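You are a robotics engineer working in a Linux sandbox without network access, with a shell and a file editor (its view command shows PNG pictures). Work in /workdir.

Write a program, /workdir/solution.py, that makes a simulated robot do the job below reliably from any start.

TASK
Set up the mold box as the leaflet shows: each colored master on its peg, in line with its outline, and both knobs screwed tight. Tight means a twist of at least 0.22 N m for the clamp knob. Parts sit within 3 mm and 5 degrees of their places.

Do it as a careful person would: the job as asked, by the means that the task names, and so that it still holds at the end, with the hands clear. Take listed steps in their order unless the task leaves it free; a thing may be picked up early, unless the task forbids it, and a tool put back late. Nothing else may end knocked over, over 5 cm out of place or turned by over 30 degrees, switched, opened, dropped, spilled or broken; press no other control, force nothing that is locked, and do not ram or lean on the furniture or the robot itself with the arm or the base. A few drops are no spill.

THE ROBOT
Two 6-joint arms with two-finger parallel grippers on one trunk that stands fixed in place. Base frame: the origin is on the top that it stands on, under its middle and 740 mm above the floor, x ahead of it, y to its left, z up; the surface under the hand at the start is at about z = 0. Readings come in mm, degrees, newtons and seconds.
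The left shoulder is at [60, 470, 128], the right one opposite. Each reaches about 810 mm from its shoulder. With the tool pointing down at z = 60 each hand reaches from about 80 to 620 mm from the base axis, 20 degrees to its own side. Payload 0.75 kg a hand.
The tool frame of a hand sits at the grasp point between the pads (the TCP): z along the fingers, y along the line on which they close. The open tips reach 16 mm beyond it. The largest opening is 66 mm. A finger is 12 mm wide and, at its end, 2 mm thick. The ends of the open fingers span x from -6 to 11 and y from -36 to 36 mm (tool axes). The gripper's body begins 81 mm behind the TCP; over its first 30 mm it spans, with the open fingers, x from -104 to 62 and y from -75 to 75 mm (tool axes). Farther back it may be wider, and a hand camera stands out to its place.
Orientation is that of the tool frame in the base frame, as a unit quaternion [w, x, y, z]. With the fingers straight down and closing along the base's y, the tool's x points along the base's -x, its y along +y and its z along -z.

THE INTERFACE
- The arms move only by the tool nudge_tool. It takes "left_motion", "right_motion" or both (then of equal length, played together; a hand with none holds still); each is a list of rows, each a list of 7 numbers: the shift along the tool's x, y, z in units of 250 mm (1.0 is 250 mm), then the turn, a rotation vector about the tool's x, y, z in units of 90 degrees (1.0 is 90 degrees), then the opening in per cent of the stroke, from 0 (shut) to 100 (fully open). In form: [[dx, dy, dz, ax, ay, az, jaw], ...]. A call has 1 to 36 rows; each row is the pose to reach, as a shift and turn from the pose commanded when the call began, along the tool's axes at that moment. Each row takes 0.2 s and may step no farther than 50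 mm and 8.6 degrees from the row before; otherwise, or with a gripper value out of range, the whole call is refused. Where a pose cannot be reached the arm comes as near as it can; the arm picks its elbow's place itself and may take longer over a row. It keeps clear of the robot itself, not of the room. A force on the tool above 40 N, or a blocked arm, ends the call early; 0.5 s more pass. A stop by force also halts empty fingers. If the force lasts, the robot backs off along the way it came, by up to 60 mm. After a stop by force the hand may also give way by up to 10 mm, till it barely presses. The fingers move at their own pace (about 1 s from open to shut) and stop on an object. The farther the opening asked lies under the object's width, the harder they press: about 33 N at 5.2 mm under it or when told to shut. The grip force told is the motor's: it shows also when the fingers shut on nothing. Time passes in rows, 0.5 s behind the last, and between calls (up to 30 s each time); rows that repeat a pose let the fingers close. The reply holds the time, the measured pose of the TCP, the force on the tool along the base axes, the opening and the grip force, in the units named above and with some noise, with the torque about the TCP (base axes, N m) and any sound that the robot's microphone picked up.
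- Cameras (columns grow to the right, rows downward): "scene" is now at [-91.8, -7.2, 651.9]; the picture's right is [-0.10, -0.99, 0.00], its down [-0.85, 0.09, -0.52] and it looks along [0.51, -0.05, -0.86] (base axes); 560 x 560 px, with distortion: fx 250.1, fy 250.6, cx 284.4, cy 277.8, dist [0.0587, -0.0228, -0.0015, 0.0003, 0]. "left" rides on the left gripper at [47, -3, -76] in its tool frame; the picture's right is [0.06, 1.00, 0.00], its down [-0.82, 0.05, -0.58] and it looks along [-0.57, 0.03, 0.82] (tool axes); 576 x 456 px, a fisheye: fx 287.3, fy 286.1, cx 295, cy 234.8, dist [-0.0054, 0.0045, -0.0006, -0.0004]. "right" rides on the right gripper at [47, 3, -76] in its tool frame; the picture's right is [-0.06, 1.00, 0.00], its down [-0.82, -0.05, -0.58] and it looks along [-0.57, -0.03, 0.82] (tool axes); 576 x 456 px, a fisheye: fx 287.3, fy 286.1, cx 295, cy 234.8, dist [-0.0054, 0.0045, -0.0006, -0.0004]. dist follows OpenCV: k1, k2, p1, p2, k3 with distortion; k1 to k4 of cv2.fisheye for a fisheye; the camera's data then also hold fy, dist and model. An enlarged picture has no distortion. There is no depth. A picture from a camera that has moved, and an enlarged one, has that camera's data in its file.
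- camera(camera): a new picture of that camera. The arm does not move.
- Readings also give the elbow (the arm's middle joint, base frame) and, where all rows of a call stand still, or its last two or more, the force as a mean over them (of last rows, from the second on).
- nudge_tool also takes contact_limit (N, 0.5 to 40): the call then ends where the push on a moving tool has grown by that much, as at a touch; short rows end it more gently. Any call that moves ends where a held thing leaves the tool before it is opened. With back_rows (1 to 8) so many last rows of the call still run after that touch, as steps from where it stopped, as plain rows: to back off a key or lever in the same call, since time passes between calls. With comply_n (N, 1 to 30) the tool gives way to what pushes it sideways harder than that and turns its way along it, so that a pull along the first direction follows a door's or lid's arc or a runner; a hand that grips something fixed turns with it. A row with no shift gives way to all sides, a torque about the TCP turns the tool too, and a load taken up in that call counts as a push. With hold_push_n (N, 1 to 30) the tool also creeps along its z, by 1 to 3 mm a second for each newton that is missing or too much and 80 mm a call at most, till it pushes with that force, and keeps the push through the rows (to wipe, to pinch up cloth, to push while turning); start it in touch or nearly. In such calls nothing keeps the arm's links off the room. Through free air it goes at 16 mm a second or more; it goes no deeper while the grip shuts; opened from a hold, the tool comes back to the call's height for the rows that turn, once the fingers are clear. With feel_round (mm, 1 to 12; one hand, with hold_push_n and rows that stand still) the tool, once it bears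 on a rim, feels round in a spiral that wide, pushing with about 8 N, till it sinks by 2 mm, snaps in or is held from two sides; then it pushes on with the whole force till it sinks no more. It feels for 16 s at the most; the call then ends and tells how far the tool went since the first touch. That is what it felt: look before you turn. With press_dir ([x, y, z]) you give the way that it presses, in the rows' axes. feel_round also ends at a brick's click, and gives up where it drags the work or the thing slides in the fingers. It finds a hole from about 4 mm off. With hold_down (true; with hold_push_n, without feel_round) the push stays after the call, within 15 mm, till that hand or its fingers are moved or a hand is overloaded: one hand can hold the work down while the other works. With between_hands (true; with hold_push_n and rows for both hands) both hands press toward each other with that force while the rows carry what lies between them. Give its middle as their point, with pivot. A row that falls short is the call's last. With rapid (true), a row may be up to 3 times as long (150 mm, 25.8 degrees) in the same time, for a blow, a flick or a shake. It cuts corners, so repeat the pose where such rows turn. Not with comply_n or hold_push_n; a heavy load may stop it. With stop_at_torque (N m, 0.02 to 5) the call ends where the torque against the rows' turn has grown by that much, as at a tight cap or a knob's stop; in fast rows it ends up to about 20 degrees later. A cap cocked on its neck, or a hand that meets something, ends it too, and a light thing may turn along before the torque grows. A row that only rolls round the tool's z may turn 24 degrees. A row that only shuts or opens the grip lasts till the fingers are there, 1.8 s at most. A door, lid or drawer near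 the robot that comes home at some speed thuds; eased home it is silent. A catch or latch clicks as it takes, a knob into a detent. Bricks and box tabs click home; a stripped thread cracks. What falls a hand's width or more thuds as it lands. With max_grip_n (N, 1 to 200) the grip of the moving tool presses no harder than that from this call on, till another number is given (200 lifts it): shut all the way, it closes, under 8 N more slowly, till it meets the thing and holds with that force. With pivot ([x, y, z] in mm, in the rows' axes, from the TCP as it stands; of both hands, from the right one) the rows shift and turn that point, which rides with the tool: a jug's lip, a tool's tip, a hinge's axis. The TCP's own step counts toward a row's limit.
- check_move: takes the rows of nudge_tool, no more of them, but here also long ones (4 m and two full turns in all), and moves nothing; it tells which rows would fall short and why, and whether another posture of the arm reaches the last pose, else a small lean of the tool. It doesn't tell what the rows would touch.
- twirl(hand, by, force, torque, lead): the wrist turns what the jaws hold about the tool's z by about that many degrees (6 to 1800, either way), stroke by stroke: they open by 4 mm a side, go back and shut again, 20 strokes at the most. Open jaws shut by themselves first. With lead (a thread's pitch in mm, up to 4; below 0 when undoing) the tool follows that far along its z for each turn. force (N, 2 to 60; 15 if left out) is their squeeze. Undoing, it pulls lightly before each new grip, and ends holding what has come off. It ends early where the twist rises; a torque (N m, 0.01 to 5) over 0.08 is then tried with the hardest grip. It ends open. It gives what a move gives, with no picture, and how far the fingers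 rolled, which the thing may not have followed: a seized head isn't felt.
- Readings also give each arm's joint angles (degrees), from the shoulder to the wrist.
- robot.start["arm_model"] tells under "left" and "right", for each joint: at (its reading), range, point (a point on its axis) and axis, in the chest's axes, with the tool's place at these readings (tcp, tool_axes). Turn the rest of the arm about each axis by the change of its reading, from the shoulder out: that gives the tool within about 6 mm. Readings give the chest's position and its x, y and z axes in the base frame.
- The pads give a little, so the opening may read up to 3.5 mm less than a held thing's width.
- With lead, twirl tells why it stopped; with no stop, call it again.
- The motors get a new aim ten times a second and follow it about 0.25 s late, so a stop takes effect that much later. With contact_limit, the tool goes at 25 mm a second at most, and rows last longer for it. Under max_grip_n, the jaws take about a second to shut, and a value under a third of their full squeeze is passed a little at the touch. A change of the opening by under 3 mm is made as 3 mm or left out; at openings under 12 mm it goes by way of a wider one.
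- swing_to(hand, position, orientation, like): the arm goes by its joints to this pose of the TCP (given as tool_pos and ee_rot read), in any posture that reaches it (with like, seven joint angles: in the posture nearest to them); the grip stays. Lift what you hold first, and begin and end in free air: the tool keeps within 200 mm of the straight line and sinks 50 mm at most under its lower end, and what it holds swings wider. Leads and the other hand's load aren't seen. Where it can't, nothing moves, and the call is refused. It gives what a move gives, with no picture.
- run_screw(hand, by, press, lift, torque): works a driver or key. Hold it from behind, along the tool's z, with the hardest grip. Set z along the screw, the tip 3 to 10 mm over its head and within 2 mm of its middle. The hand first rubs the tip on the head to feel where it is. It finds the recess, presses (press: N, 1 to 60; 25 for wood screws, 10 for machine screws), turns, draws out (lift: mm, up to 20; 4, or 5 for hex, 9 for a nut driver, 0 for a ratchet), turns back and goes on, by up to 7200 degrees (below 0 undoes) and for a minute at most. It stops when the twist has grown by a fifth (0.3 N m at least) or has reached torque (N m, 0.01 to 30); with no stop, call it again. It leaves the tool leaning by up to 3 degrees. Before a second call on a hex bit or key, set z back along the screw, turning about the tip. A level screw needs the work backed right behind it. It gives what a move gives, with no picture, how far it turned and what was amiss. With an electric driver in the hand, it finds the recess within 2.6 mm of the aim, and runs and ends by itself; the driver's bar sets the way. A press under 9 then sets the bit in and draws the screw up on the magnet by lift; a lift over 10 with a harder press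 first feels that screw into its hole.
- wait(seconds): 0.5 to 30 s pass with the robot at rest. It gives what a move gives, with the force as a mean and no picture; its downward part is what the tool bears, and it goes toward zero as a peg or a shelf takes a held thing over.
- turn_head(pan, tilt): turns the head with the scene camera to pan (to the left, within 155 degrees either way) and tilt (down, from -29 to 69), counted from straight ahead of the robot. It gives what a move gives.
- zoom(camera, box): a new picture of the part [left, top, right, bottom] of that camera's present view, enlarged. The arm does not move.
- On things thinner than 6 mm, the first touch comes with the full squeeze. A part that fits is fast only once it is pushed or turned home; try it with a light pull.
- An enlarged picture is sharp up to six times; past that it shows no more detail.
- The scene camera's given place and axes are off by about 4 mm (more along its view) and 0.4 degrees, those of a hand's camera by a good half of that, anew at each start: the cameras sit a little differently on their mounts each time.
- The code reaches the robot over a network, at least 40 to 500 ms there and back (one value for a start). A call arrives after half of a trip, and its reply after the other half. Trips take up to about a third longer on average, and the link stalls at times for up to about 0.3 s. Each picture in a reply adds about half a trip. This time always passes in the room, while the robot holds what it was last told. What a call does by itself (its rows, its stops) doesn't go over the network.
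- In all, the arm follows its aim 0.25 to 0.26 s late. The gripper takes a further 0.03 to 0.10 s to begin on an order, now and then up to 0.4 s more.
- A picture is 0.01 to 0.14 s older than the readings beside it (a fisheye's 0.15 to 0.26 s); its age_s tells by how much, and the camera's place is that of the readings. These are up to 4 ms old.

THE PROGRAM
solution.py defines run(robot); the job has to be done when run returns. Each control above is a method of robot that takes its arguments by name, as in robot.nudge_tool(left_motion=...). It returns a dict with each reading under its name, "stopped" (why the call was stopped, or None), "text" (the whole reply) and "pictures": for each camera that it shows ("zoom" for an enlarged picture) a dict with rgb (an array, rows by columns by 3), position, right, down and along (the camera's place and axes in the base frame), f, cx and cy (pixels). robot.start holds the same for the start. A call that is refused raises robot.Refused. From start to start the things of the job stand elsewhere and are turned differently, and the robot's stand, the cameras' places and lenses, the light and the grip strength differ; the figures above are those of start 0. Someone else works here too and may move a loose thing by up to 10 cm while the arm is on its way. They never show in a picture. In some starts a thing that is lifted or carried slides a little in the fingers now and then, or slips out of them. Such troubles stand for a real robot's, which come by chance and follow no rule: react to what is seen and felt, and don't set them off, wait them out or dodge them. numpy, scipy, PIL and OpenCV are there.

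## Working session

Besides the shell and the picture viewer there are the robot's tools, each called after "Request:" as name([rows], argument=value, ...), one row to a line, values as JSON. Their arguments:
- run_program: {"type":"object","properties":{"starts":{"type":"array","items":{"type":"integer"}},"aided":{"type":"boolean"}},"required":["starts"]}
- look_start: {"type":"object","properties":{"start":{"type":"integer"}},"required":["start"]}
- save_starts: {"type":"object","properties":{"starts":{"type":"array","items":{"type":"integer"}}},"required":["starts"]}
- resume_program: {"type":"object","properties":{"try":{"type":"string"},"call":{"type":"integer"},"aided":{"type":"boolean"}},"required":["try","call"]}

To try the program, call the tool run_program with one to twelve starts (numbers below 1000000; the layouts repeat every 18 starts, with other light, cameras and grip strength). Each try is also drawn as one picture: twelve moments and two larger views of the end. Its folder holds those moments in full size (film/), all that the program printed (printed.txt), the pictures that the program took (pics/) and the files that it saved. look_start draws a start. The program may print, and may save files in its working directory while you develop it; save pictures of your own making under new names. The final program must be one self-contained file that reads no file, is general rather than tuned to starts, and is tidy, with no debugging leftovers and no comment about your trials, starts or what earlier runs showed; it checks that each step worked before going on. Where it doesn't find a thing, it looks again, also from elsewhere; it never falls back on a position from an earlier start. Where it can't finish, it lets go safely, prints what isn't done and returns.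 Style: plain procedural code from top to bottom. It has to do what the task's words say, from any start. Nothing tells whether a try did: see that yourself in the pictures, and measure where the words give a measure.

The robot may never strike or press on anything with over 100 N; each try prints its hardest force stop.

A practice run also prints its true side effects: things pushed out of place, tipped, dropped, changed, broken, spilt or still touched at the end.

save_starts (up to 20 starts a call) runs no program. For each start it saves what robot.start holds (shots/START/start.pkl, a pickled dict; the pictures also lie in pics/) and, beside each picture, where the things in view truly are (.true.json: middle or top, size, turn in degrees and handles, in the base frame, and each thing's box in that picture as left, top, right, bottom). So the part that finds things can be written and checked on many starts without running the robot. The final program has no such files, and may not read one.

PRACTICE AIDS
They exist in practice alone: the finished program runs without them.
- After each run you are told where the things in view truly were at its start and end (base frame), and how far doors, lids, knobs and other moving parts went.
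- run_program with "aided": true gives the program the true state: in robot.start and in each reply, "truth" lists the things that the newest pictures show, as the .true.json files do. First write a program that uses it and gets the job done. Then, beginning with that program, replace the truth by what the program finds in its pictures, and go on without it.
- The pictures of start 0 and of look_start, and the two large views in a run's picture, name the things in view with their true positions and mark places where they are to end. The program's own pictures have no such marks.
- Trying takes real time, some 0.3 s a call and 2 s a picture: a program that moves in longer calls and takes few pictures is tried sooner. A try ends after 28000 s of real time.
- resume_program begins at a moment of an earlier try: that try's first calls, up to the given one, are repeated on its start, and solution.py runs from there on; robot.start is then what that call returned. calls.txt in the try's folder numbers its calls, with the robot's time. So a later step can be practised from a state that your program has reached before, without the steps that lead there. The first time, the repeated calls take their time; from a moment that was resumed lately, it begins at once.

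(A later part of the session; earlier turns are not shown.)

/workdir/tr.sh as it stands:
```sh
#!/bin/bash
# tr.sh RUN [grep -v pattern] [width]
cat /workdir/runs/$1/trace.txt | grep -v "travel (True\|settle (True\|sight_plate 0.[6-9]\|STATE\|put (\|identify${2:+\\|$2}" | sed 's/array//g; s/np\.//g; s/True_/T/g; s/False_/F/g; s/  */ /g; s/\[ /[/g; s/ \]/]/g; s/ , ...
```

Request:
resume_program(try="runs/032_start33", call=289, aided=true)

```text
start 33: the program ran to its end; ended at 1660 s after 315 calls; force stops 0; side effects: none; picture: runs/033_start33/film.png
truly, at the start (base frame, mm): heart master middle [436.0, -98.0, 9.0], turned 157.0 degrees; star master middle [419.0, -170.0, 9.0], turned 131.0 degrees; drop master middle [353.0, -385.0, 9.0], turned 46.0 degrees; hexagon master middle [85.0, -17.0, 9.0], turned -131.0 degrees; long wall middle [331.0, 359.0, 29.0], turned -96.0 degrees; short wall middle [290.0, 363.0, 29.0], turned -96.0 degrees; long wall middle [415.0, 351.0, 29.0], turned -96.0 degrees; short wall middle [373.0, 355.0, 29.0], turned -96.0 degrees; clamp frame middle [306.0, -213.0, 18.0], turned -89.0 degrees; clamp knob middle [162.0, 82.0, 10.0], turned -2.0 degrees; clamp knob middle [553.0, 398.0, 10.0], turned -119.0 degrees; wall rack middle [352.0, 357.0, 9.0], turned -96.0 degrees; frame rest middle [306.0, -213.0, 7.0], turned -89.0 degrees; leaflet middle [609.0, 101.0, 133.0], turned -82.0 degrees
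truly, at the end (base frame, mm): heart master middle [307.0, 84.0, 27.0], turned -90.0 degrees; star master middle [305.0, 15.0, 27.0], turned 126.0 degrees; drop master middle [260.0, 84.0, 27.0], turned -90.0 degrees; hexagon master middle [260.0, 16.0, 27.0], turned 90.0 degrees; long wall middle [231.0, 50.0, 35.0], turned -90.0 degrees; short wall middle [285.0, 124.0, 35.0], turned 0.0 degrees; long wall middle [340.0, 50.0, 35.0], turned -90.0 degrees; short wall middle [285.0, -25.0, 35.0], turned 0.0 degrees; clamp frame middle [285.0, 50.0, 61.0], turned -90.0 degrees; clamp knob middle [162.0, 82.0, 10.0], turned -2.0 degrees; clamp knob middle [391.0, 293.0, 17.0], turned -139.0 degrees; wall rack middle [348.0, 357.0, 9.0], turned -97.0 degrees; frame rest middle [306.0, -213.0, 7.0], turned -89.0 degrees; leaflet middle [609.0, 101.0, 133.0], turned -82.0 degrees
```

```bash
cd /workdir && ./tr.sh 033_start33 "sight_" 130 | grep -v "^\[.*settle" | head -80
```

```text
[7] pick ('knob 1', True, ('left', 0.7, ([0., -3., 21.]), 'lean', 0, 18, ([275.3, 148.2, 71.6, 12.7])), 32.5) 
[21] push 11 [0.2 -0.2 3.8 0. 0.1 0.2] F [-1.9 0.9 8.7] w 32.5
[22] push 7 [-0.4 -0. -1.5 0.1 0.2 0.2] F [-1.5 1.3 7.2] w 32.5
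[23] push 5 [-0.3 -0.1 -1.6 -0.7 -0.4 0.1] F [-3.2 5.3 4.1] w 32.5
[23] press_home (True, ([-0.3, -0.1, -1.6, -0.7, -0.4, 0.1])) 
[24] TEST (0, 0) pressed True ([285.0, 152.0, 80.0], 0)
[38] PULL True ([285.0, 152.0, 80.0], 0)
[38] start_thread ('', True) 
[38] TEST (0, 0) thread True
[62] push 12 [-0.5 0.5 1. -0.3 -0.1 0.1] F [-0.4 1.6 5.9] w 32.5
[63] push 6 [-0.4 0.5 0.8 -0.5 -0.3 -0.1] F [-3.8 5.6 8.1] w 32.5
[63] press_home (True, ([-0.4, 0.5, 0.8, -0.5, -0.3, -0.1])) 
[64] TEST (0, -2) pressed True ([285.0, 150.0, 83.0], 10)
[79] PULL True ([285.0, 152.0, 80.0], 0)
[79] start_thread ('', True) 
[79] TEST (0, -2) thread True
[105] push 12 [-0.5 -1.3 -0.3 -0.3 -0.1 0.1] F [-0.6 -2.2 6.2] w 32.5
[106] push 6 [-0.4 -1.4 -0.5 -0.4 -0.2 -0.1] F [-2.4 2.4 6.9] w 32.5
[106] press_home (True, ([-0.4, -1.4, -0.5, -0.4, -0.2, -0.1])) 
[107] TEST (0, 2) pressed True ([285.0, 152.0, 80.0], 0)
[123] PULL False ([285.0, 152.0, 80.0], 0)
[139] PULL True ([285.0, 152.0, 79.0], 0)
[139] start_thread ('', True) 
[139] TEST (0, 2) thread True
[163] push 12 [-2. -1.6 1.2 -0.5 -0. 0.2] F [-1.2 -0.1 5.1] w 32.8
[164] push 6 [-2. -1.3 -1.3 -0.4 0. -0.2] F [-4.7 3.5 4.1] w 32.5
[164] press_home (True, ([-2., -1.3, -1.3, -0.4, 0., -0.2])) 
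[165] TEST (2, 0) pressed True ([285.0, 152.0, 80.0], 0)
[180] PULL True ([285.0, 152.0, 80.0], 0)
[180] start_thread ('', True) 
[180] TEST (2, 0) thread True
[203] push 11 [1.4 -0.2 -0.6 0.1 -0.1 0.2] F [1.1 -1.6 3.6] w 32.0
[204] push 7 [1.6 -0.6 -0.8 -0.5 -0.4 0.2] F [-3.4 5. 4.6] w 32.0
[204] press_home (True, ([1.6, -0.6, -0.8, -0.5, -0.4, 0.2])) 
[205] TEST (-2, 0) pressed True ([285.0, 152.0, 80.0], 0)
[218] PULL True ([285.0, 152.0, 80.0], 0)
[218] start_thread ('', True) 
[218] TEST (-2, 0) thread True
[243] push 11 [0.9 -5.3 3.6 -1.3 -0.5 0.] F [2.3 -4.1 6.5] w 31.5
[244] push 7 [-1.3 -5.2 -3.3 -0.7 -0. -0.1] F [0.4 -5.1 5.1] w 31.2
[245] push 5 [-1.2 -5.2 -3.2 -1.3 -0.3 -0.8] F [-0.8 -0.6 -0.5] w 31.2
[245] press_home (True, ([-1.2, -5.2, -3.2, -1.3, -0.3, -0.8])) 
[246] TEST (1.5, -1.5) pressed True ([286.0, 146.0, 81.0], 45)
[258] PULL False ([291.0, 148.0, 83.0], 41)
[272] PULL False ([297.0, 154.0, 85.0], 95)
[278] start_thread ('', False) 
[278] TEST (1.5, -1.5) thread False
[294] push 12 [0.7 0.1 5.1 -0.5 -0.3 0.2] F [-1.5 1.3 13.] w 0.0
[295] push 6 [0.7 0.1 5.1 -0.6 -0.4 0.2] F [-4.3 5.9 11.9] w 0.0
[297] push 40 [0.8 0.5 5.2 -0. -0.3 0.1] F [-1. -0.2 5.1] w 0.0
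[299] push 37 [1.1 0.1 5.1 -0.5 -0.5 -0.3] F [-3.2 4.8 1.8] w 0.0
[301] push 37 [3.9 -0.3 0.8 -0.5 -0.7 0.] F [0.9 0.6 -3.7] w 0.0
[302] push 8 [0.4 -2.9 -4.9 -0.5 -0.2 -0.1] F [1. -3.5 3.1] w 0.0
[303] push 5 [0.1 -3. -5.1 -0.9 -0.5 -0.2] F [1.6 -0.2 -0.8] w 0.0
[303] press_home (F, ([0.1, -3., -5.1, -0.9, -0.5, -0.2])) 
[304] TEST (-1.5, 1.5) pressed False []
[310] push 12 [0.6 -1.2 -3.8 -0.1 -0.1 -0.1] F [3. -4.5 -0.1] w 0.0
[311] push 7 [-0.6 -1.3 -6.1 -0.1 0.2 0.2] F [1.2 -2.7 1.1] w 0.0
[311] press_home (F, ([-0.6, -1.3, -6.1, -0.1, 0.2, 0.2])) 
[312] TEST (0, -1) pressed False []
[313] stand_on_table ('', None) 
[314] unload ('', None) 
```

```bash
cd /workdir && wc -l src/*.py && cat src/h_knobs.py
```

```text
   82 src/a_head.py
  230 src/b_shapes.py
  204 src/c_vision.py
  194 src/d_arms.py
  259 src/e_look.py
  213 src/f_plan.py
  411 src/g_job.py
  111 src/h_knobs.py
   94 src/i_run.py
   92 src/z_dev.py
 1890 total


# ---------------------------------------------------------------- the knobs

STROKE = 6 * 360 / SYMMETRY["knob"]
KNOB_HOLD = grip_pose((0, 0, 7.5, 90, 33.5), 0) @ flat(0.7)
# twists in N m above the wrist's own friction
SNUG, TIGHT, FIRM = 0.15, 0.28, 0.42


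def round_stud(arm, stud, angle, height=0.0):
    """The tool's pose for turning a knob on this stud; the angle counts from the middle of the wrist's range."""
    hold = inv(arm["held"]) if arm["load"] else KNOB_HOLD
    away = stud[:2, 3] - arm["points"][1, :2]
    yaw = np.degrees(np.arctan2(away[1], away[0])) + angle - yaw_of(hold @ DOWN)
    return flat(*stud[:3, 3] + (0, 0, height), yaw) @ hold


def wrist_angle(arm):
    return np.degrees(arm["target"][5] + arm["error"][5]) * SIDES[arm["hand"]]


def roll(arm, stud, end, height=0.0, step=7.9, **options):
    """Turns the tool about the stud, on to the angle end; False if it was stopped."""
    angles = np.linspace(wrist_angle(arm), end, 2 + int(abs(end - wrist_angle(arm)) / step))[1:]
    path = [joints_for(arm, round_stud(arm, stud, angle, height)) for angle in angles]
    return all(q is not None for q in path) and play(arm, path + path[-1:], **options)


def withstands_pull(arm, seat):
    """Tries the held knob with a light pull, and sets it back."""
    before, fast = real(arm, arm["q"])[2, 3], True
    for pull in (0, 3, 6, 9, 12):
        glide(arm, round_stud(arm, seat, -STROKE / 2, pull), 3)
        fast = real(arm, arm["q"])[2, 3] < before + 3 and holding(arm)
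        if not fast or arm["push"] < -14:
            break
    glide(arm, round_stud(arm, seat, -STROKE / 2, 0 if fast else -3), 3, 1.0)
    return fast


def start_thread(arm, seat):
    """Lets the knob right itself on its stud, takes it anew and turns it on; True once the thread holds it."""
    glide(arm, round_stud(arm, seat, STROKE / 2, -1), 3, 1.0)
    for _ in range(3):
        set_jaws(arm, 52)
        ready = roll(arm, seat, STROKE / 2) and settle(arm, round_stud(arm, seat, STROKE / 2, -1.5), 0.7, 2)
        set_jaws(arm, 0)
        if not (ready and holding(arm) and roll(arm, seat, -STROKE / 2, -6, stop_at_torque=0.45)):
            return False
        if withstands_pull(arm, seat):
            return True
    return False


def off_stud(arm, stud):
    return length((real(arm, arm["q"]) @ inv(KNOB_HOLD) - stud)[:3, 3])


def reach_knob(arm, stud):
    """Sets the open fingers round the knob on this stud, unless they are there."""
    if off_stud(arm, stud) < 8:
        return True
    park(other_arm(arm))
    arm["jaw"] = 52.0
    if not travel(arm, round_stud(arm, stud, 0, 45)):
        return False
    sight_plate(arm, hand_view(arm))
    return (roll(arm, stud, STROKE / 2, 45) and settle(arm, round_stud(arm, stud, STROKE / 2, 28), 1.5)
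            and glide(arm, round_stud(arm, stud, STROKE / 2), 3, 1.15))


def grip_knob(arm, stud):
    """Turns the open hand back and shuts it on the knob."""
    if not (reach_knob(arm, stud) and roll(arm, stud, STROKE / 2) and settle(arm, round_stud(arm, stud, STROKE / 2), 1.2, 2)):
        return False
    set_jaws(arm, 0)
    return 30 < arm["width"] < 36


def release_knob(arm, stud):
    """Takes the twist and the push off the knob and opens the hand."""
    if arm["jaw"] == 0:
        glide(arm, round_stud(arm, stud, wrist_angle(arm) + 1.5), 4)
        set_jaws(arm, 52)


def run_down(stud):
    """Screws the knob down to about 1 mm over the frame, and notes the twist of the free-running wrist."""
    arm, twists = nearest_arm(stud), []
    while len(twists) < 5 and grip_knob(arm, stud) and roll(arm, stud, -STROKE / 2, -3, stop_at_torque=0.5):
        twists.append(arm["twist"])
        release_knob(arm, stud)
    release_knob(arm, stud)
    arm["idle"] = np.median(twists) if twists else 0.15
    return len(twists) > 0


def tighten(stud, wanted):
    """Turns the knob in short steps till the twist is as wanted or the fingers slip; gives the twist that it stood twice."""
    arm, twists, done = nearest_arm(stud), [0.0, 0.0], False
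    for _ in range(8):
        if done or not grip_knob(arm, stud):
            break
        while not done and wrist_angle(arm) > 20 - STROKE / 2 and arm["width"] > 30 and off_stud(arm, stud) < 5:
            roll(arm, stud, wrist_angle(arm) - (7 if twists[-1] > 0.09 else 20), step=5)
            twists.append(arm["twist"] - arm["idle"])
            done = sorted(twists)[-2] >= wanted or sum(twist > 0.2 for twist in twists) >= 7
        release_knob(arm, stud)
    release_knob(arm, stud)
    return sorted(twists)[-2]
```

```bash
cd /workdir && cat src/g_job.py
```

```text
# ---------------------------------------------------------------- handling

def rest_pose(arm):
    return flat(300, 400 * SIDES[arm["hand"]], 240) @ DOWN


def park(arm):
    """Takes the hand out of the way, and renews its command if a stop has blurred that."""
    if length(real(arm, arm["target"])[:3, 3] - rest_pose(arm)[:3, 3]) > 40:
        arm["fix"] = np.eye(4)
        if not travel(arm, rest_pose(arm)):
            glide(arm, within_reach(arm, raised(real(arm, arm["target"]), 130)))
            arm["lost"] = True
    if arm["lost"]:
        swing(arm, joints_for(arm, rest_pose(arm)))


def park_both():
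    for arm in arms.values():
        park(arm)


def calibrate(arm):
    """Looks at the plate from several sides to learn where the arm truly is."""
    side, middle, sighted = SIDES[arm["hand"]], things["plate"]["at"][:3, 3], 0
    park(other_arm(arm))
    for x, y, z, yaw, roll, pitch in ((0, 50, 150, -30, 0, 0), (-30, 70, 140, -120, -12, 0), (10, 40, 130, -190, 0, 12),
                                      (-50, 20, 170, -80, 15, -10), (20, 60, 130, 10, 0, -14), (-20, 50, 130, 70, 10, 0)):
        tool = flat(*(middle + (x, y * side, z)), yaw * side) @ DOWN @ pose(turn(np.radians([roll * side, pitch, 0])))
        if travel(arm, within_reach(arm, tool)):
            sighted += sight_plate(arm, hand_view(arm), search=35 if sighted < 3 else 10)
    return sighted >= 3


def sight_thing(arm, name):
    """Takes the pose of a thing that lies about where expected from the hand camera."""
    thing, view = things[name], hand_view(arm)
    bodies, known = (STANDING, belief((8, 8, 2), (0.8, 0.8, 8))) if tilt_of(thing["at"]) < 4 else (BODIES, belief((8, 8, 4), 4))
    found = fit([view], bodies[thing["kind"]], thing["at"], known, bodies_but(name), search=13, turns=(-12, -6, 0, 6, 12))
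    if found["share"] > 0.4 and found["share"] * found["number"] > 10:
        thing["at"] = found["at"]
        return True
    return False


def sight_from_afar(arm, name, hold):
    """Looks for the thing from farther off, where the hand's shadow falls elsewhere."""
    for lean in (-16, 16):
        tool = within_reach(arm, things[name]["at"] @ hold @ tipped(pitch=lean) @ flat(z=-130))
        if room(tool, 66, obstacles_but()) > 12 and travel(arm, tool) and sight_thing(arm, name):
            return travel(arm, within_reach(arm, backed(things[name]["at"] @ hold, 75)))
    return False


def holding(arm):
    return arm["width"] > 3


def sight_load(arm, views):
    """Measures how the held thing sits in the fingers, where it may have slid."""
    tool, kind, others = real(arm, arm["q"]), things[arm["load"]]["kind"], bodies_but(arm["load"])
    twist = 0.6 if kind in FLAT_SIDED else 5
    found = fit(views, BODIES[kind], tool @ arm["held"], belief((1.5, 1.5, 0.8), (0.5, 1.0, twist), tool), others,
                search=6, turns=(-8, -4, 0, 4, 8))
    for down, pitch in product((0, 5, -5), (0, -5, 5, -11, 11)) if found["share"] < 0.35 else []:
        slide = flat(3, 0, 8 + down) @ pose(turn([0, np.radians(pitch), 0])) @ flat(-3, 0, -8)
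        slid = fit(views[::-1], BODIES[kind], tool @ slide @ arm["held"], belief((6, 2, 6), (0.8, 4, twist), tool), others,
                   search=8 * len(views))
        if slid["share"] > max(found["share"], 0.5) and slid["number"] > found["number"]:
            found = slid
    if found["share"] > 0.3 and found["number"] > 20:
        arm["held"] = inv(tool) @ found["at"]
        return True
    return False


def let_go(arm, spare=7.0, straight=False):
    """Opens the fingers a little and draws them out of the way: upward, or straight back."""
    if arm["load"]:
        things[arm["load"]]["at"] = real(arm, arm["q"]) @ arm["held"]
    set_jaws(arm, arm["width"] + 2 + spare)
    arm["load"], tool = None, real(arm, arm["target"])
    glide(arm, within_reach(arm, tool @ flat(z=-70) if straight else backed(tool, 40)), 5, 1.1)


def pick(name, way):
    """Looks at the thing from close by, grips it and lifts it, from where it lies or out of the other hand."""
    arm, other, thing, hold = way["arm"], other_arm(way["arm"]), things[name], way["hold"]
    if not other["load"]:
        park(other)
    arm.update(fix=np.eye(4), jaw=way["width"] + way["spare"])
    thing.update(at=way["start"], doubtful=True, misses=thing["misses"] + 1)
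    height = 45 if thing["kind"] in OUTLINES else 75
    if not travel(arm, within_reach(arm, backed(thing["at"] @ hold, height))):
        return False
    if not (sight_thing(arm, name) or other["load"] or sight_from_afar(arm, name, hold)):
        return False
    tool = thing["at"] @ hold
    outward = (backed(tool, 1) - tool)[:3, 3]
    clear = ((moved(thing["at"], corners(BODIES[thing["kind"]])) - moved(tool, (3, 0, 16))) @ outward).max() + 8
    if not (settle(arm, backed(tool, min(clear, height)), 1.5) and glide(arm, tool, 3, 1.15)):
        return False
    set_jaws(arm, 0)
    if not -6 < arm["width"] - way["width"] < 3:
        let_go(arm, 16)
        return False
    off = gap(np.eye(4), inv(tool) @ real(arm, arm["q"])) * (1, 0, 1, 0, 1, thing["kind"] not in FLAT_SIDED)
    if other["load"]:
        let_go(other, 12, straight=True)
        park(other)
    arm.update(load=name, held=inv(hold @ stepped(np.eye(4), off)))
    thing.update(slot=None, seated=False, doubtful=False, trail=[], misses=0)
    return glide(arm, backed(tool, 30), 4, 1.1)


def set_down(arm, spot):
    """Stands the held thing on the table."""
    if not (travel(arm, raised(spot, 25) @ inv(arm["held"])) and holding(arm)):
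        return False
    sight_load(arm, [hand_view(arm)])
    settle(arm, raised(spot, 12) @ inv(arm["held"]), 2)
    glide(arm, raised(spot, -5) @ inv(arm["held"]), 2, 1.1)
    let_go(arm, 12)
    return True


def stand_on_table(arm):
    """Stands the held thing upright on a free place, if the hand can."""
    name = arm["load"]
    obstacles = obstacles_but(name)
    for _, spot in free_spots(name)[:150]:
        cost, turned = easiest_turn(arm, things[name]["kind"], spot, inv(arm["held"]), 30, arm["width"] + 14, obstacles)
        if not holding(arm) or (cost < 10 and set_down(arm, turned)):
            break


def hand_over(arm):
    """Passes the held thing to the other hand, which takes it by a usual grip."""
    way = handover_way(arm)
    if way and travel(arm, way["start"] @ inv(arm["held"])) and holding(arm):
        sight_load(arm, [hand_view(arm)])
        pick(arm["load"], dict(way, start=real(arm, arm["q"]) @ arm["held"]))
    if arm["load"]:
        park(other_arm(arm))


def unload(arm):
    """Frees the hand: what it still holds goes upright onto the table, or else back to where it lay."""
    thing = things[arm["load"]]
    lay = thing["at"]
    stand_on_table(arm)
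    if arm["load"] and holding(arm):
        hand_over(arm)
    if arm["load"] and holding(arm):
        set_down(arm, lay)
    if arm["load"] and not holding(arm):
        stop = place_under(thing["kind"], real(arm, arm["q"]) @ arm["held"])[:2, 3]
        back = lay[:2, 3] - stop
        places = [stop + unit(back) * min(way, length(back)) for way in (70, 0, 150)]
        thing.update(at=None, doubtful=True, trail=[flat(*place, 0, yaw_of(lay)) for place in places])
        arm["load"] = None
        glide(arm, within_reach(arm, raised(real(arm, arm["target"]), 40)), 8)
    elif not any(each["load"] for each in arms.values()):
        thing.update(doubtful=True, trail=[place_under(thing["kind"], thing["at"])])


def unload_both():
    """Frees both hands, also where one passes its load to the other; False if that fails."""
    for arm in [*arms.values()] * 2:
        if arm["load"]:
            unload(arm)
    return not any(arm["load"] for arm in arms.values())


def line_up(arm, hover):
    """Holds the load just over its place, going by the plate and the load in the same pictures."""
    kind = things[arm["load"]]["kind"]
    for _ in range(3):
        views = [hand_view(arm)]
        if not holding(arm):
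            return False
        sight_plate(arm, views[0]) or sight_plate(arm, views[0], search=12)
        if kind not in OUTLINES:
            views.append(scene_view(hover[:3, 3], 140))
        if not sight_load(arm, views) and kind not in OUTLINES:
            return False
        off = gap(real(arm, arm["q"]) @ arm["held"], hover)
        if length(off[:2]) < 0.6 and length(off[3:]) < 0.01:
            break
        if not settle(arm, hover @ inv(arm["held"]), 0.6, 4):
            return False
        if length(off[:2]) < 2.5 and length(off[3:]) < 0.02:
            break
    return True


def press_home(arm, seat):
    """Lowers the load onto its seat with a light push, feeling round where it sticks; True if it got there."""
    def height():
        return (real(arm, arm["q"]) @ arm["held"])[2, 3] - seat[2, 3]

    kind, width = things[arm["load"]]["kind"], arm["width"]
    sweep = np.array((3.0, 1.3) if "wall" in kind else (1.9, 1.9))
    left, stuck = height(), 0
    while stuck < (1 if left < 2.8 else 4):
        feel = stuck + (kind == "frame" and left > ENTRY[kind] - 4)
        goal = raised(seat, max(left - (5 if feel else 13), -7))
        parts = np.linspace(0, 1, 33)[1:] if feel else []
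        shifts = [flat(*sweep * (feel + 0.5) / 1.5 * np.sin(np.pi * t) ** 0.5 * ring(1, 1, 1080 * t + 120 * feel)[0], 0,
                       0.6 * feel * np.sin(4 * np.pi * t)) for t in parts]
        path = [joints_for(arm, goal @ shift @ inv(arm["held"])) for shift in [np.eye(4)] + shifts]
        if any(q is None for q in path):
            return False
        if not play(arm, shaken(line(arm, arm["target"], path[0], 1.8) + path + [path[-1]] * 2, 1.2) + [path[-1]]):
            return False
        if kind == "frame" and arm["width"] > width + 0.9:
            return False
        stuck = 0 if height() < left - 2.5 else stuck + 1
        left = height()
    return -5 < left < 2.8 and holding(arm)


def put(arm, seat):
    """Brings the held thing to its seat and lets it go there."""
    kind = things[arm["load"]]["kind"]
    if kind == "knob":
        seat = flat(*seat[:3, 3], yaw_of(round_stud(arm, seat, STROKE / 2) @ arm["held"]))
    hover = raised(seat, ENTRY[kind] + 7)
    if not travel(arm, within_reach(arm, raised(hover, 8) @ inv(arm["held"]))):
        return False
    for _ in range(2 if kind in OUTLINES else 3):
        if not (line_up(arm, hover) and settle(arm, raised(seat, ENTRY[kind] + 2.5) @ inv(arm["held"]), 0.7, 2)):
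            return False
        if press_home(arm, seat) and (kind != "knob" or start_thread(arm, seat)):
            let_go(arm, 16 if kind == "knob" else 7)
            return True
        here = real(arm, arm["target"])
        glide(arm, raised(here, hover[2, 3] - (here @ arm["held"])[2, 3]), 4, 1.2)
        travel(arm, hover @ inv(arm["held"]))
    return False


def is_at(name, seat, at):
    """Whether the thing at this pose sits on its seat."""
    kind = things[name]["kind"]
    off, askew = at[:3, 3] - seat[:3, 3], wrap(yaw_of(at) - yaw_of(seat), 360 / SYMMETRY[kind])
    return length(off[:2]) < 2.4 and abs(off[2]) < 3.3 and tilt_of(at) < 4 and (abs(askew) < 2.8 or kind == "knob")


def check_seat(arm, name, seat):
    """Looks from close by whether the thing is on its seat; a knob has shown that by withstanding the pull."""
    thing = things[name]
    if thing["kind"] == "knob":
        thing.update(at=seat, seated=True)
        return
    views = [hand_view(arm)]
    sight_plate(arm, views[0])
    if thing["kind"] not in OUTLINES:
        views.append(scene_view(seat[:3, 3], 140))
    known = belief((2, 2, 0.7), (0.8, 0.8, 5)) if thing["kind"] in PEGS else belief(2, (1.5, 1.5, 5))
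    found = fit(views, STANDING[thing["kind"]], seat, known, bodies_but(name), search=5, turns=(-8, -4, 0, 4, 8))
    if found["share"] > 0.35 and is_at(name, seat, found["at"]):
        thing.update(at=found["at"] if thing["kind"] in MARKS else seat, seated=True)
    else:
        thing["doubtful"] = True


def find_near_seat(name, seat):
    """With the hands away: whether the head camera finds the thing on or about its seat."""
    thing, others, known = things[name], bodies_but(name), belief((4, 4, 1), (1, 1, 8))
    kind = thing["kind"]
    view = scene_view(seat[:3, 3], 40 if kind in OUTLINES else 130)
    found = fit([view], STANDING[kind], seat, known, others, search=4, turns=(-4, 0, 4))
    if found["share"] < 0.25 and found["expected"] > 60:
        thing.update(seated=False, doubtful=True)
    if found["share"] < 0.6 and kind in OUTLINES:
        guesses = all_round(seat[:3, 3], 360 / SYMMETRY[kind], (seat[2, 3],), 16)
        found = identify(view, STANDING[kind], guesses, others, 8, (-4, 0, 4), known)
    if found["share"] < 0.55 or found["number"] < 40:
        return False
    seated = is_at(name, seat, found["at"])
    thing.update(at=seat if seated else found["at"], seated=seated, doubtful=False)
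    return True


def review_seats():
    """Makes sure that what was seated still is, as far as the head camera sees it."""
    park_both()
    for name, thing in things.items():
        if thing["seated"] and thing["kind"] != "knob":
            find_near_seat(name, thing["at"])


def views_over(place):
    """Two pictures of the place from above by a hand camera, best with their wide side along its x."""
    obstacles = obstacles_but()
    yaws = sorted(range(-180, 180, 45), key=lambda yaw: abs(wrap(yaw_of(place) + yaw)) + 5 * abs(abs(yaw) - 90))
    for back, arm, yaw in product((0, 50), (nearest_arm(place), other_arm(nearest_arm(place))), yaws):
        over = flat(*back * unit(arm["points"][1, :2] - place[:2, 3])) @ place @ flat(yaw=yaw)
        tools = [over @ tipped(pitch=lean) @ flat(z=170 - back / 2) @ DOWN for lean in (8, -16)]
        if all(joints_for(arm, tool) is not None and room(tool, 66, obstacles) > 12 for tool in tools):
            park(other_arm(arm))
            arm.update(fix=np.eye(4), jaw=66.0)
            views = [hand_view(arm) for tool in tools if travel(arm, tool)]
            if views:
                return views
    return []


def likely_places(name):
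    """Where a lost thing may be: under the way it was carried, where it was, and where its colour shows."""
    thing = things[name]
    size = 10 if thing["kind"] in OUTLINES else 25
    yield from thing["trail"]
    if thing["at"] is not None:
        yield place_under(thing["kind"], thing["at"])
    park_both()
    yield from (flat(*place) for place in blobs(scene_view(), thing["kind"], size, 10, 4))
    for arm in arms.values():
        side = SIDES[arm["hand"]]
        for x, y, yaw in ((330, 250, 0), (200, 220, -130), (250, 80, -70)):
            park(other_arm(arm))
            if travel(arm, within_reach(arm, flat(x, y * side, 170, yaw * side) @ DOWN)):
                yield from (flat(*place) for place in blobs(hand_view(arm), thing["kind"], size, 10, 2))


def find_fallen(name):
    """Looks from close by for a thing that may lie in any way; a find counts if a look from right over it agrees."""
    thing, looked = things[name], []
    for place in likely_places(name):
        if any(length((place - other)[:3, 3]) < 35 for other in looked):
            continue
        looked.append(place)
        for _ in range(2):
            views = views_over(place)
            found = views and find_tumbled(name, views, place)
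            if not found:
                break
            place = place_under(thing["kind"], found["at"])
        else:
            at = found["at"]
            level = thing["kind"] in OUTLINES and tilt_of(at) < 8 and at[2, 3] < 4
            thing.update(at=flat(*at[:3, 3], yaw_of(at)) if level else at, slot=None)
            sight_racked(views)
            return True
    return False


def look_again(name, seat):
    """Looks for a thing that is not where it was: with the head camera if it should be upright, else from close by."""
    thing, found = things[name], False
    if thing["misses"] < 3 and not thing["trail"]:
        park_both()
        if thing["slot"] is not None:
            found = find_rack(scene_view())
        else:
            found = find_near_seat(name, seat) or (thing["kind"] in OUTLINES and find_part(name, scene_view()))
    thing["doubtful"] = not (found or find_fallen(name))
    return not thing["doubtful"]


def review_table():
    """Finds the loose parts anew, since someone may have moved one."""
    park_both()
    view = scene_view()
    for name, thing in things.items():
        if thing["kind"] in OUTLINES and not thing["seated"] and thing["at"] is not None and thing["at"][2, 3] < 8:
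            close = scene_view(thing["at"][:3, 3], 30)
            found = fit([close], STANDING[thing["kind"]], thing["at"], belief((10, 10, 2), (0.3, 0.3, 8)), bodies_but(name), search=14)
            if found["share"] < 0.4:
                find_part(name, view)


def bring(name, seat):
    """Takes a part to its seat or, where one grip does not serve, to a free place on the table."""
    thing = things[name]
    if any(arm["lost"] for arm in arms.values()):
        park_both()
    ways = ways_to_take(name, thing["at"])
    way, relay = seating_way(name, ways, seat), None
    if ways and (way is None or way["cost"] > 8):
        review_table()
        relay = relay_way(name, ways_to_take(name, thing["at"]), seat)
    if relay and (way is None or relay["cost"] + 4 < way["cost"]):
        if pick(name, relay):
            set_down(relay["arm"], relay["to"])
    elif way is None:
        ways = ways_to_take(name, thing["at"], rescue_holds(thing["kind"]))
        thing["doubtful"] = not (ways and pick(name, ways[thing["misses"] % len(ways)]))
    elif pick(name, way) and put(way["arm"], way["to"]):
        check_seat(way["arm"], name, way["to"])


def seat_all(seats):
    """Works on the first part that is not on its seat till all are; gives one that could not be seated, or None."""
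    while True:
        name = next((name for name in seats if not things[name]["seated"]), None)
        if name is None:
            return None
        thing = things[name]
        thing["tries"] += 1
        if thing["tries"] > 10 or ((thing["doubtful"] or thing["at"] is None) and not look_again(name, seats[name])):
            return name
        if not thing["seated"]:
            bring(name, seats[name])
        if not unload_both():
            return name
        if thing["at"] is None:
            review_seats()
```

```bash
cd /workdir && cat src/a_head.py src/d_arms.py src/i_run.py
```

```text
from itertools import product

import cv2
import numpy as np
from scipy.ndimage import gaussian_filter1d
from scipy.spatial import ConvexHull
from scipy.spatial.transform import Rotation


# ---------------------------------------------------------------- poses (4 x 4, mm)

def pose(R=None, p=(0, 0, 0)):
    T = np.eye(4)
    T[:3, 3] = p
    if R is not None:
        T[:3, :3] = R
    return T


def turn(vector):
    return cv2.Rodrigues(np.array(vector, float))[0]


def turn_of(R):
    return Rotation.from_matrix(R[:3, :3]).as_rotvec()


def flat(x=0.0, y=0.0, z=0.0, yaw=0.0):
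    return pose(turn([0, 0, np.radians(yaw)]), (x, y, z))


def tipped(roll=0.0, pitch=0.0, about=(0, 0, 0)):
    """A turn about the x and y axes through a point."""
    return flat(*about) @ pose(turn(np.radians([0, pitch, 0])) @ turn(np.radians([roll, 0, 0]))) @ inv(flat(*about))


def inv(T):
    return pose(T[:3, :3].T, -T[:3, :3].T @ T[:3, 3])


def moved(T, points):
    return np.asarray(points, float) @ T[:3, :3].T + T[:3, 3]


def raised(T, height):
    return flat(z=height) @ T


def backed(tool, way):
    """The tool's pose drawn back, as nearly upward as it can go without moving along its line of closing."""
    closing = tool[:3, 1]
    return flat(*way * unit((0, 0, 1) - closing[2] * closing - 0.02 * tool[:3, 2])) @ tool


def yaw_of(T):
    return np.degrees(np.arctan2(T[1, 0], T[0, 0]))


def tilt_of(T):
    return np.degrees(np.arccos(np.clip(T[2, 2], -1, 1)))


def wrap(angle, period=360.0):
    return (angle + period / 2) % period - period / 2


def gap(T, goal):
    """Shift and turn (base axes, about T's origin) that take T to the goal."""
    return np.r_[goal[:3, 3] - T[:3, 3], turn_of(goal[:3, :3] @ T[:3, :3].T)]


def stepped(T, step):
    return pose(turn(step[3:]) @ T[:3, :3], T[:3, 3] + step[:3])


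def length(v):
    return float(np.linalg.norm(v))


def unit(v):
    return v / (np.linalg.norm(v, axis=-1, keepdims=True) + 1e-12)



# ---------------------------------------------------------------- the arms

JOINTS = [0, 1, 3, 4, 5, 6]
SIDES = {"left": 1, "right": -1}
DOWN = pose(np.diag([-1.0, 1.0, -1.0]))
FRICTION = np.radians([0.32, 0.8, -0.65, 0.3, 0.3, 0.4])
REACH = 596.0

job = {}
arms = {}
things = {}


def new_arm(start, hand):
    """The arm's chain, and what is learnt about it: error holds joint offsets, a base shift and the camera's seat."""
    model, chest = start["arm_model"][hand], np.array(start["chest position"])
    tool = pose(Rotation.from_matrix(np.array(model["tool_axes"]).T).as_matrix(), model["tcp"] + chest)
    q = np.radians(model["at"])[JOINTS]
    doubt = np.r_[np.radians([1.2, 1.2, 1.2, 3, 3, 3]), 6, 6, 4, 1.6, 1.6, 1.6, np.radians([0.3, 0.3, 0.3])]
    return {"hand": hand, "axes": unit(np.array(model["axis"])[JOINTS]), "points": model["point"] + chest,
            "zero": q, "limits": np.radians(model["range"])[JOINTS], "tool": tool,
            "mount": inv(tool) @ camera_pose(start["pictures"][hand]),
            "error": np.zeros(15), "doubt": np.diag(doubt ** 2), "fix": np.eye(4), "bias": np.zeros(6),
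            "q": q, "target": q, "aim": tool, "lost": True, "jaw": 66.0, "width": 66.0, "load": None}


def other_arm(arm):
    return next(other for other in arms.values() if other is not arm)


def forward(arm, q):
    """The tool's pose as the joints tell it, with each joint's axis and a point on it."""
    T, axes, points = np.eye(4), [], []
    for axis, point, angle in zip(arm["axes"], arm["points"][JOINTS], q - arm["zero"]):
        axes.append(T[:3, :3] @ axis)
        points.append(moved(T, point))
        R = turn(axis * angle)
        T = T @ pose(R, point - R @ point)
    return T @ arm["tool"], np.array(axes), np.array(points)


def solve(arm, T, q):
    """The joint angles near q that give the pose T, or None."""
    for _ in range(30):
        at, axes, points = forward(arm, q)
        slopes = np.vstack([np.cross(axes, at[:3, 3] - points).T, axes.T])
        step = np.linalg.lstsq(slopes, gap(at, T), rcond=None)[0]
        q = q + step / max(1.0, np.abs(step).max() / 0.4)
        if np.abs(step).max() < 1e-3:
            return q
    return None


def real(arm, q, error=None):
    """Where the tool truly is at these joint readings."""
    error = arm["error"] if error is None else error
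    return arm["fix"] @ flat(*error[6:9]) @ forward(arm, q + error[:6])[0]


def eye(arm, q, error):
    return real(arm, q, error) @ arm["mount"] @ stepped(np.eye(4), error[9:])


def wrist_from_shoulder(arm, T):
    return moved(T, (0, 0, -200)) - arm["points"][1] - arm["error"][6:9]


def joints_for(arm, T):
    """The joint readings, elbow up, that truly put the tool at T, or None if it is out of reach."""
    wrist = wrist_from_shoulder(arm, T)
    if length(wrist) > REACH + 6 or length(wrist[:2]) < 110:
        return None
    heading, side = np.degrees(np.arctan2(wrist[1], wrist[0])), SIDES[arm["hand"]]
    seed = np.radians([-side * heading, 10, 90, 0, 80, side * wrap(yaw_of(T @ DOWN) - heading)])
    q = solve(arm, inv(arm["fix"] @ flat(*arm["error"][6:9])) @ T, seed)
    if q is None:
        return None
    q = wrap(q - arm["error"][:6], 2 * np.pi)
    inside = (q > arm["limits"][:, 0] + 0.05) & (q < arm["limits"][:, 1] - 0.05)
    return q if inside.all() and q[2] > 0.35 else None


def within_reach(arm, T):
    """The pose, drawn toward the shoulder if the arm would not get there."""
    wrist = wrist_from_shoulder(arm, T)
    excess = length(wrist[:2]) - np.sqrt(max(REACH ** 2 - wrist[2] ** 2, 0))
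    return flat(*(-max(excess, 0) * unit(wrist[:2]))) @ T


def sag(arm, q):
    """How far the joints come to rest from their command."""
    T, axes, points = forward(arm, q)
    masses = [(0.7 * points[2] + 0.3 * points[1], 0.8), (points[3], 0.6), ((points[5] + T[:3, 3]) / 2, 1.0)]
    shoulder, elbow = (sum(np.cross(centre - points[j], (0, 0, -0.00981 * mass)) @ axes[j]
                           for centre, mass in masses[j - 1:]) for j in (1, 2))
    return np.radians([0, 0.125 * shoulder, 0.17 * elbow, 0, 0, 0]) + arm["bias"]


def aim_for(arm, q):
    return forward(arm, q - sag(arm, q))[0]


def take_readings(reply):
    for hand, arm in arms.items():
        T = pose(Rotation.from_quat(np.roll(reply[hand + "_ee_rot"], -1)).as_matrix(), reply[hand + "_tool_pos"])
        q = np.radians(reply[hand + "_joint angles"])[JOINTS]
        exact = solve(arm, T, q)
        arm.update(q=q if exact is None else exact, width=reply[hand + "_width"],
                   push=reply[hand + "_force"][2], twist=reply[hand + "_wrist_torque"][2])
    return reply


def lose_aim(arm):
    """After a stop the robot's command is only known to be near the tool."""
    arm.update(target=arm["q"], aim=forward(arm, arm["q"])[0], lost=True)


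def swing(arm, q):
    """In free air: goes to these joint readings by an absolute command."""
    aim = aim_for(arm, q)
    angles = np.degrees(np.insert(q, 2, 0))
    take_readings(job["robot"].swing_to(hand=arm["hand"], position=aim[:3, 3].tolist(), like=angles.tolist(),
                                        orientation=np.roll(Rotation.from_matrix(aim[:3, :3]).as_quat(), 1).tolist()))
    arm.update(target=q, aim=aim, lost=False)


def row_for(arm, aim):
    step = inv(arm["aim"]) @ aim
    return [*(step[:3, 3] / 250).tolist(), *(turn_of(step) / (np.pi / 2)).tolist(), float(arm["jaw"] / 0.66)]


def play(arm, path, **options):
    """Runs through a list of joint readings; False if the robot stopped on the way."""
    aims, last = [], arm["aim"]
    for q in path:
        step = gap(last, aim_for(arm, q))
        count = int(max(length(step[:3]) / 46, length(step[3:]) / 0.14)) + 1
        aims += [stepped(last, step * (k + 1) / count) for k in range(count)]
        last = aims[-1]
    while aims:
        rows = [row_for(arm, aim) for aim in aims[:36]]
        count = next((k for k, row in enumerate(rows) if length(row[3:6]) > 1.6), len(rows))
        reply = take_readings(job["robot"].nudge_tool(**{arm["hand"] + "_motion": rows[:count]}, **options))
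        if reply["stopped"] or "out of reach" in reply["text"]:
            lose_aim(arm)
            return False
        arm["aim"], aims = aims[count - 1], aims[count:]
    arm["target"] = path[-1]
    return True


def line(arm, start, end, step):
    """Joint readings that take the tool along a straight line, with rows of about step mm."""
    a, b = forward(arm, start)[0][:3, 3], forward(arm, end)[0][:3, 3]
    spin = max(np.abs(end - start)[[0, 5]].sum(), np.abs(end - start)[3:5].max())
    path = []
    for part in np.linspace(0, 1, 2 + int(max(length(b - a) / step, spin / 0.135)))[1:]:
        q = start + (end - start) * part
        exact = solve(arm, pose(forward(arm, q)[0][:3, :3], a + (b - a) * part), q)
        path.append(q if exact is None else exact)
    return path


def shaken(path, strength):
    """The path with a tremor on it that keeps the joints from sticking."""
    strength = np.ones(len(path)) * strength
    return [q + FRICTION * strength[k] * (-1) ** (k // 2) for k, q in enumerate(path)]


def glide(arm, goal, step=25.0, tremor=0.0):
    q = joints_for(arm, goal)
    return q is not None and play(arm, shaken(line(arm, arm["target"], q, step), tremor) + [q, q])


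def settle(arm, goal, within=0.8, tries=3):
    """Brings the tool to rest at the goal, in spite of the joints' friction."""
    for _ in range(tries):
        q = joints_for(arm, goal)
        if q is None or not play(arm, line(arm, arm["target"], q, 15) + shaken([q] * 16, np.linspace(1.7, 0.6, 16)) + [q, q]):
            return False
        miss = gap(real(arm, arm["q"]), goal)
        arm["bias"] = arm["bias"] + 0.5 * (arm["q"] - q)
        if length(miss[:2]) < within and abs(miss[2]) < 3 * within:
            break
    return True


def set_jaws(arm, opening):
    arm["jaw"] = float(np.clip(opening, 0, 66))
    rows = [row_for(arm, arm["aim"])] * 3
    if take_readings(job["robot"].nudge_tool(**{arm["hand"] + "_motion": rows}))["stopped"]:
        lose_aim(arm)


# ---------------------------------------------------------------- the job

def begin(robot):
    things.clear()
    job.update({"robot": robot, "scene fix": np.eye(4)})
    arms.update({hand: new_arm(robot.start, hand) for hand in SIDES})
    take_readings(robot.start)
    add_thing("mast", "mast", np.eye(4))
    for hand, arm in arms.items():
        add_thing(hand + " foot", "arm foot", flat(*arm["points"][0, :2]))
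        swing(arm, joints_for(arm, rest_pose(arm)))


def survey():
    """Finds the plate and what stands round it; False without the plate."""
    pan, tilt = job["robot"].start["head pan, tilt"]
    for aside in (12, -12, 0, None):
        if find_plate():
            break
        if aside is None:
            return False
        job["robot"].turn_head(pan=pan + aside, tilt=tilt)
    view = scene_view()
    find_leaflet(view) or find_leaflet(scene_view())
    add_thing("rack", "rack", None)
    for name, y in (("short wall 1", -63), ("long wall 1", -21), ("short wall 2", 21), ("long wall 2", 63)):
        add_thing(name, name[:-2], None)
        things[name]["slot"] = flat(0, y, 6)
    find_rack(view) or find_rack(scene_view())
    for name in ("frame", *PEGS, "knob 1", "knob 2"):
        add_thing(name, name.split()[0], None)
        find_part(name, view) or find_part(name, scene_view())
    add_thing("rest", "rest", None if things["frame"]["at"] is None else raised(things["frame"]["at"], -REST_HEIGHT))
    return True


def build_box():
    """Does the leaflet's steps in their order; gives what is not done, or None."""
    if not survey():
        return "the base plate was not found, so nothing was set up"
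    for hand, arm in arms.items():
        if not (calibrate(arm) or calibrate(arm)):
            return f"the {hand} camera did not find the base plate, so nothing was set up"
    plate = things["plate"]["at"]
    seats = {kind: plate @ flat(*peg, 16) for kind, peg in PEGS.items()}
    missing = seat_all(seats)
    if not missing:
        review_seats()
        seats.update({"long wall 2": plate @ flat(0, 54.5, 10), "long wall 1": plate @ flat(0, -54.5, 10),
                      "short wall 2": plate @ flat(74.5, 0, 10, 90), "short wall 1": plate @ flat(-74.5, 0, 10, 90),
                      "frame": plate @ flat(0, 0, 55)})
        missing = seat_all(seats)
    if missing:
        return f"the {things[missing]['kind']} is not in its place, and the steps after it are left"

    # one knob tightened alone would lever the frame up, so both go on first and are tightened in turn
    studs = sorted((plate @ flat(x, 0, 63) for x in STUDS), key=lambda stud: stud[1, 3])
    knobs = sorted(("knob 1", "knob 2"), key=lambda name: 0 if things[name]["at"] is None else things[name]["at"][1, 3])
    for name, stud in zip(knobs, studs):
        if seat_all({name: raised(stud, 6.6)}) or not (run_down(stud) or run_down(stud)):
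            return "a knob is not on its stud, and the knobs are not tightened"
    tighten(studs[1], SNUG)
    twists = [tighten(studs[0], FIRM)]
    for stud in studs[::-1] * 3:
        twists.append(tighten(stud, FIRM))
        if len(twists) > 2 and min(twists[-2:]) >= TIGHT:
            break
    else:
        return "the knobs did not get tight"
    review_seats()
    return next((f"the {things[name]['kind']} has left its place" for name in seats if not things[name]["seated"]), None)


def clear_hands():
    unload_both()
    for arm in arms.values():
        if holding(arm) and arm["jaw"] == 0:
            let_go(arm, 16)
        park(arm)


def run(robot):
    try:
        begin(robot)
        left = build_box()
    except robot.Refused as refusal:
        left = f"the robot refused a move ({refusal})"
    try:
        clear_hands()
    except robot.Refused as refusal:
        left = f"{left or 'the box is set up'}; the hands are not clear ({refusal})"
    print(f"Not done: {left}." if left else "The mold box is set up and both knobs are tight.")
```

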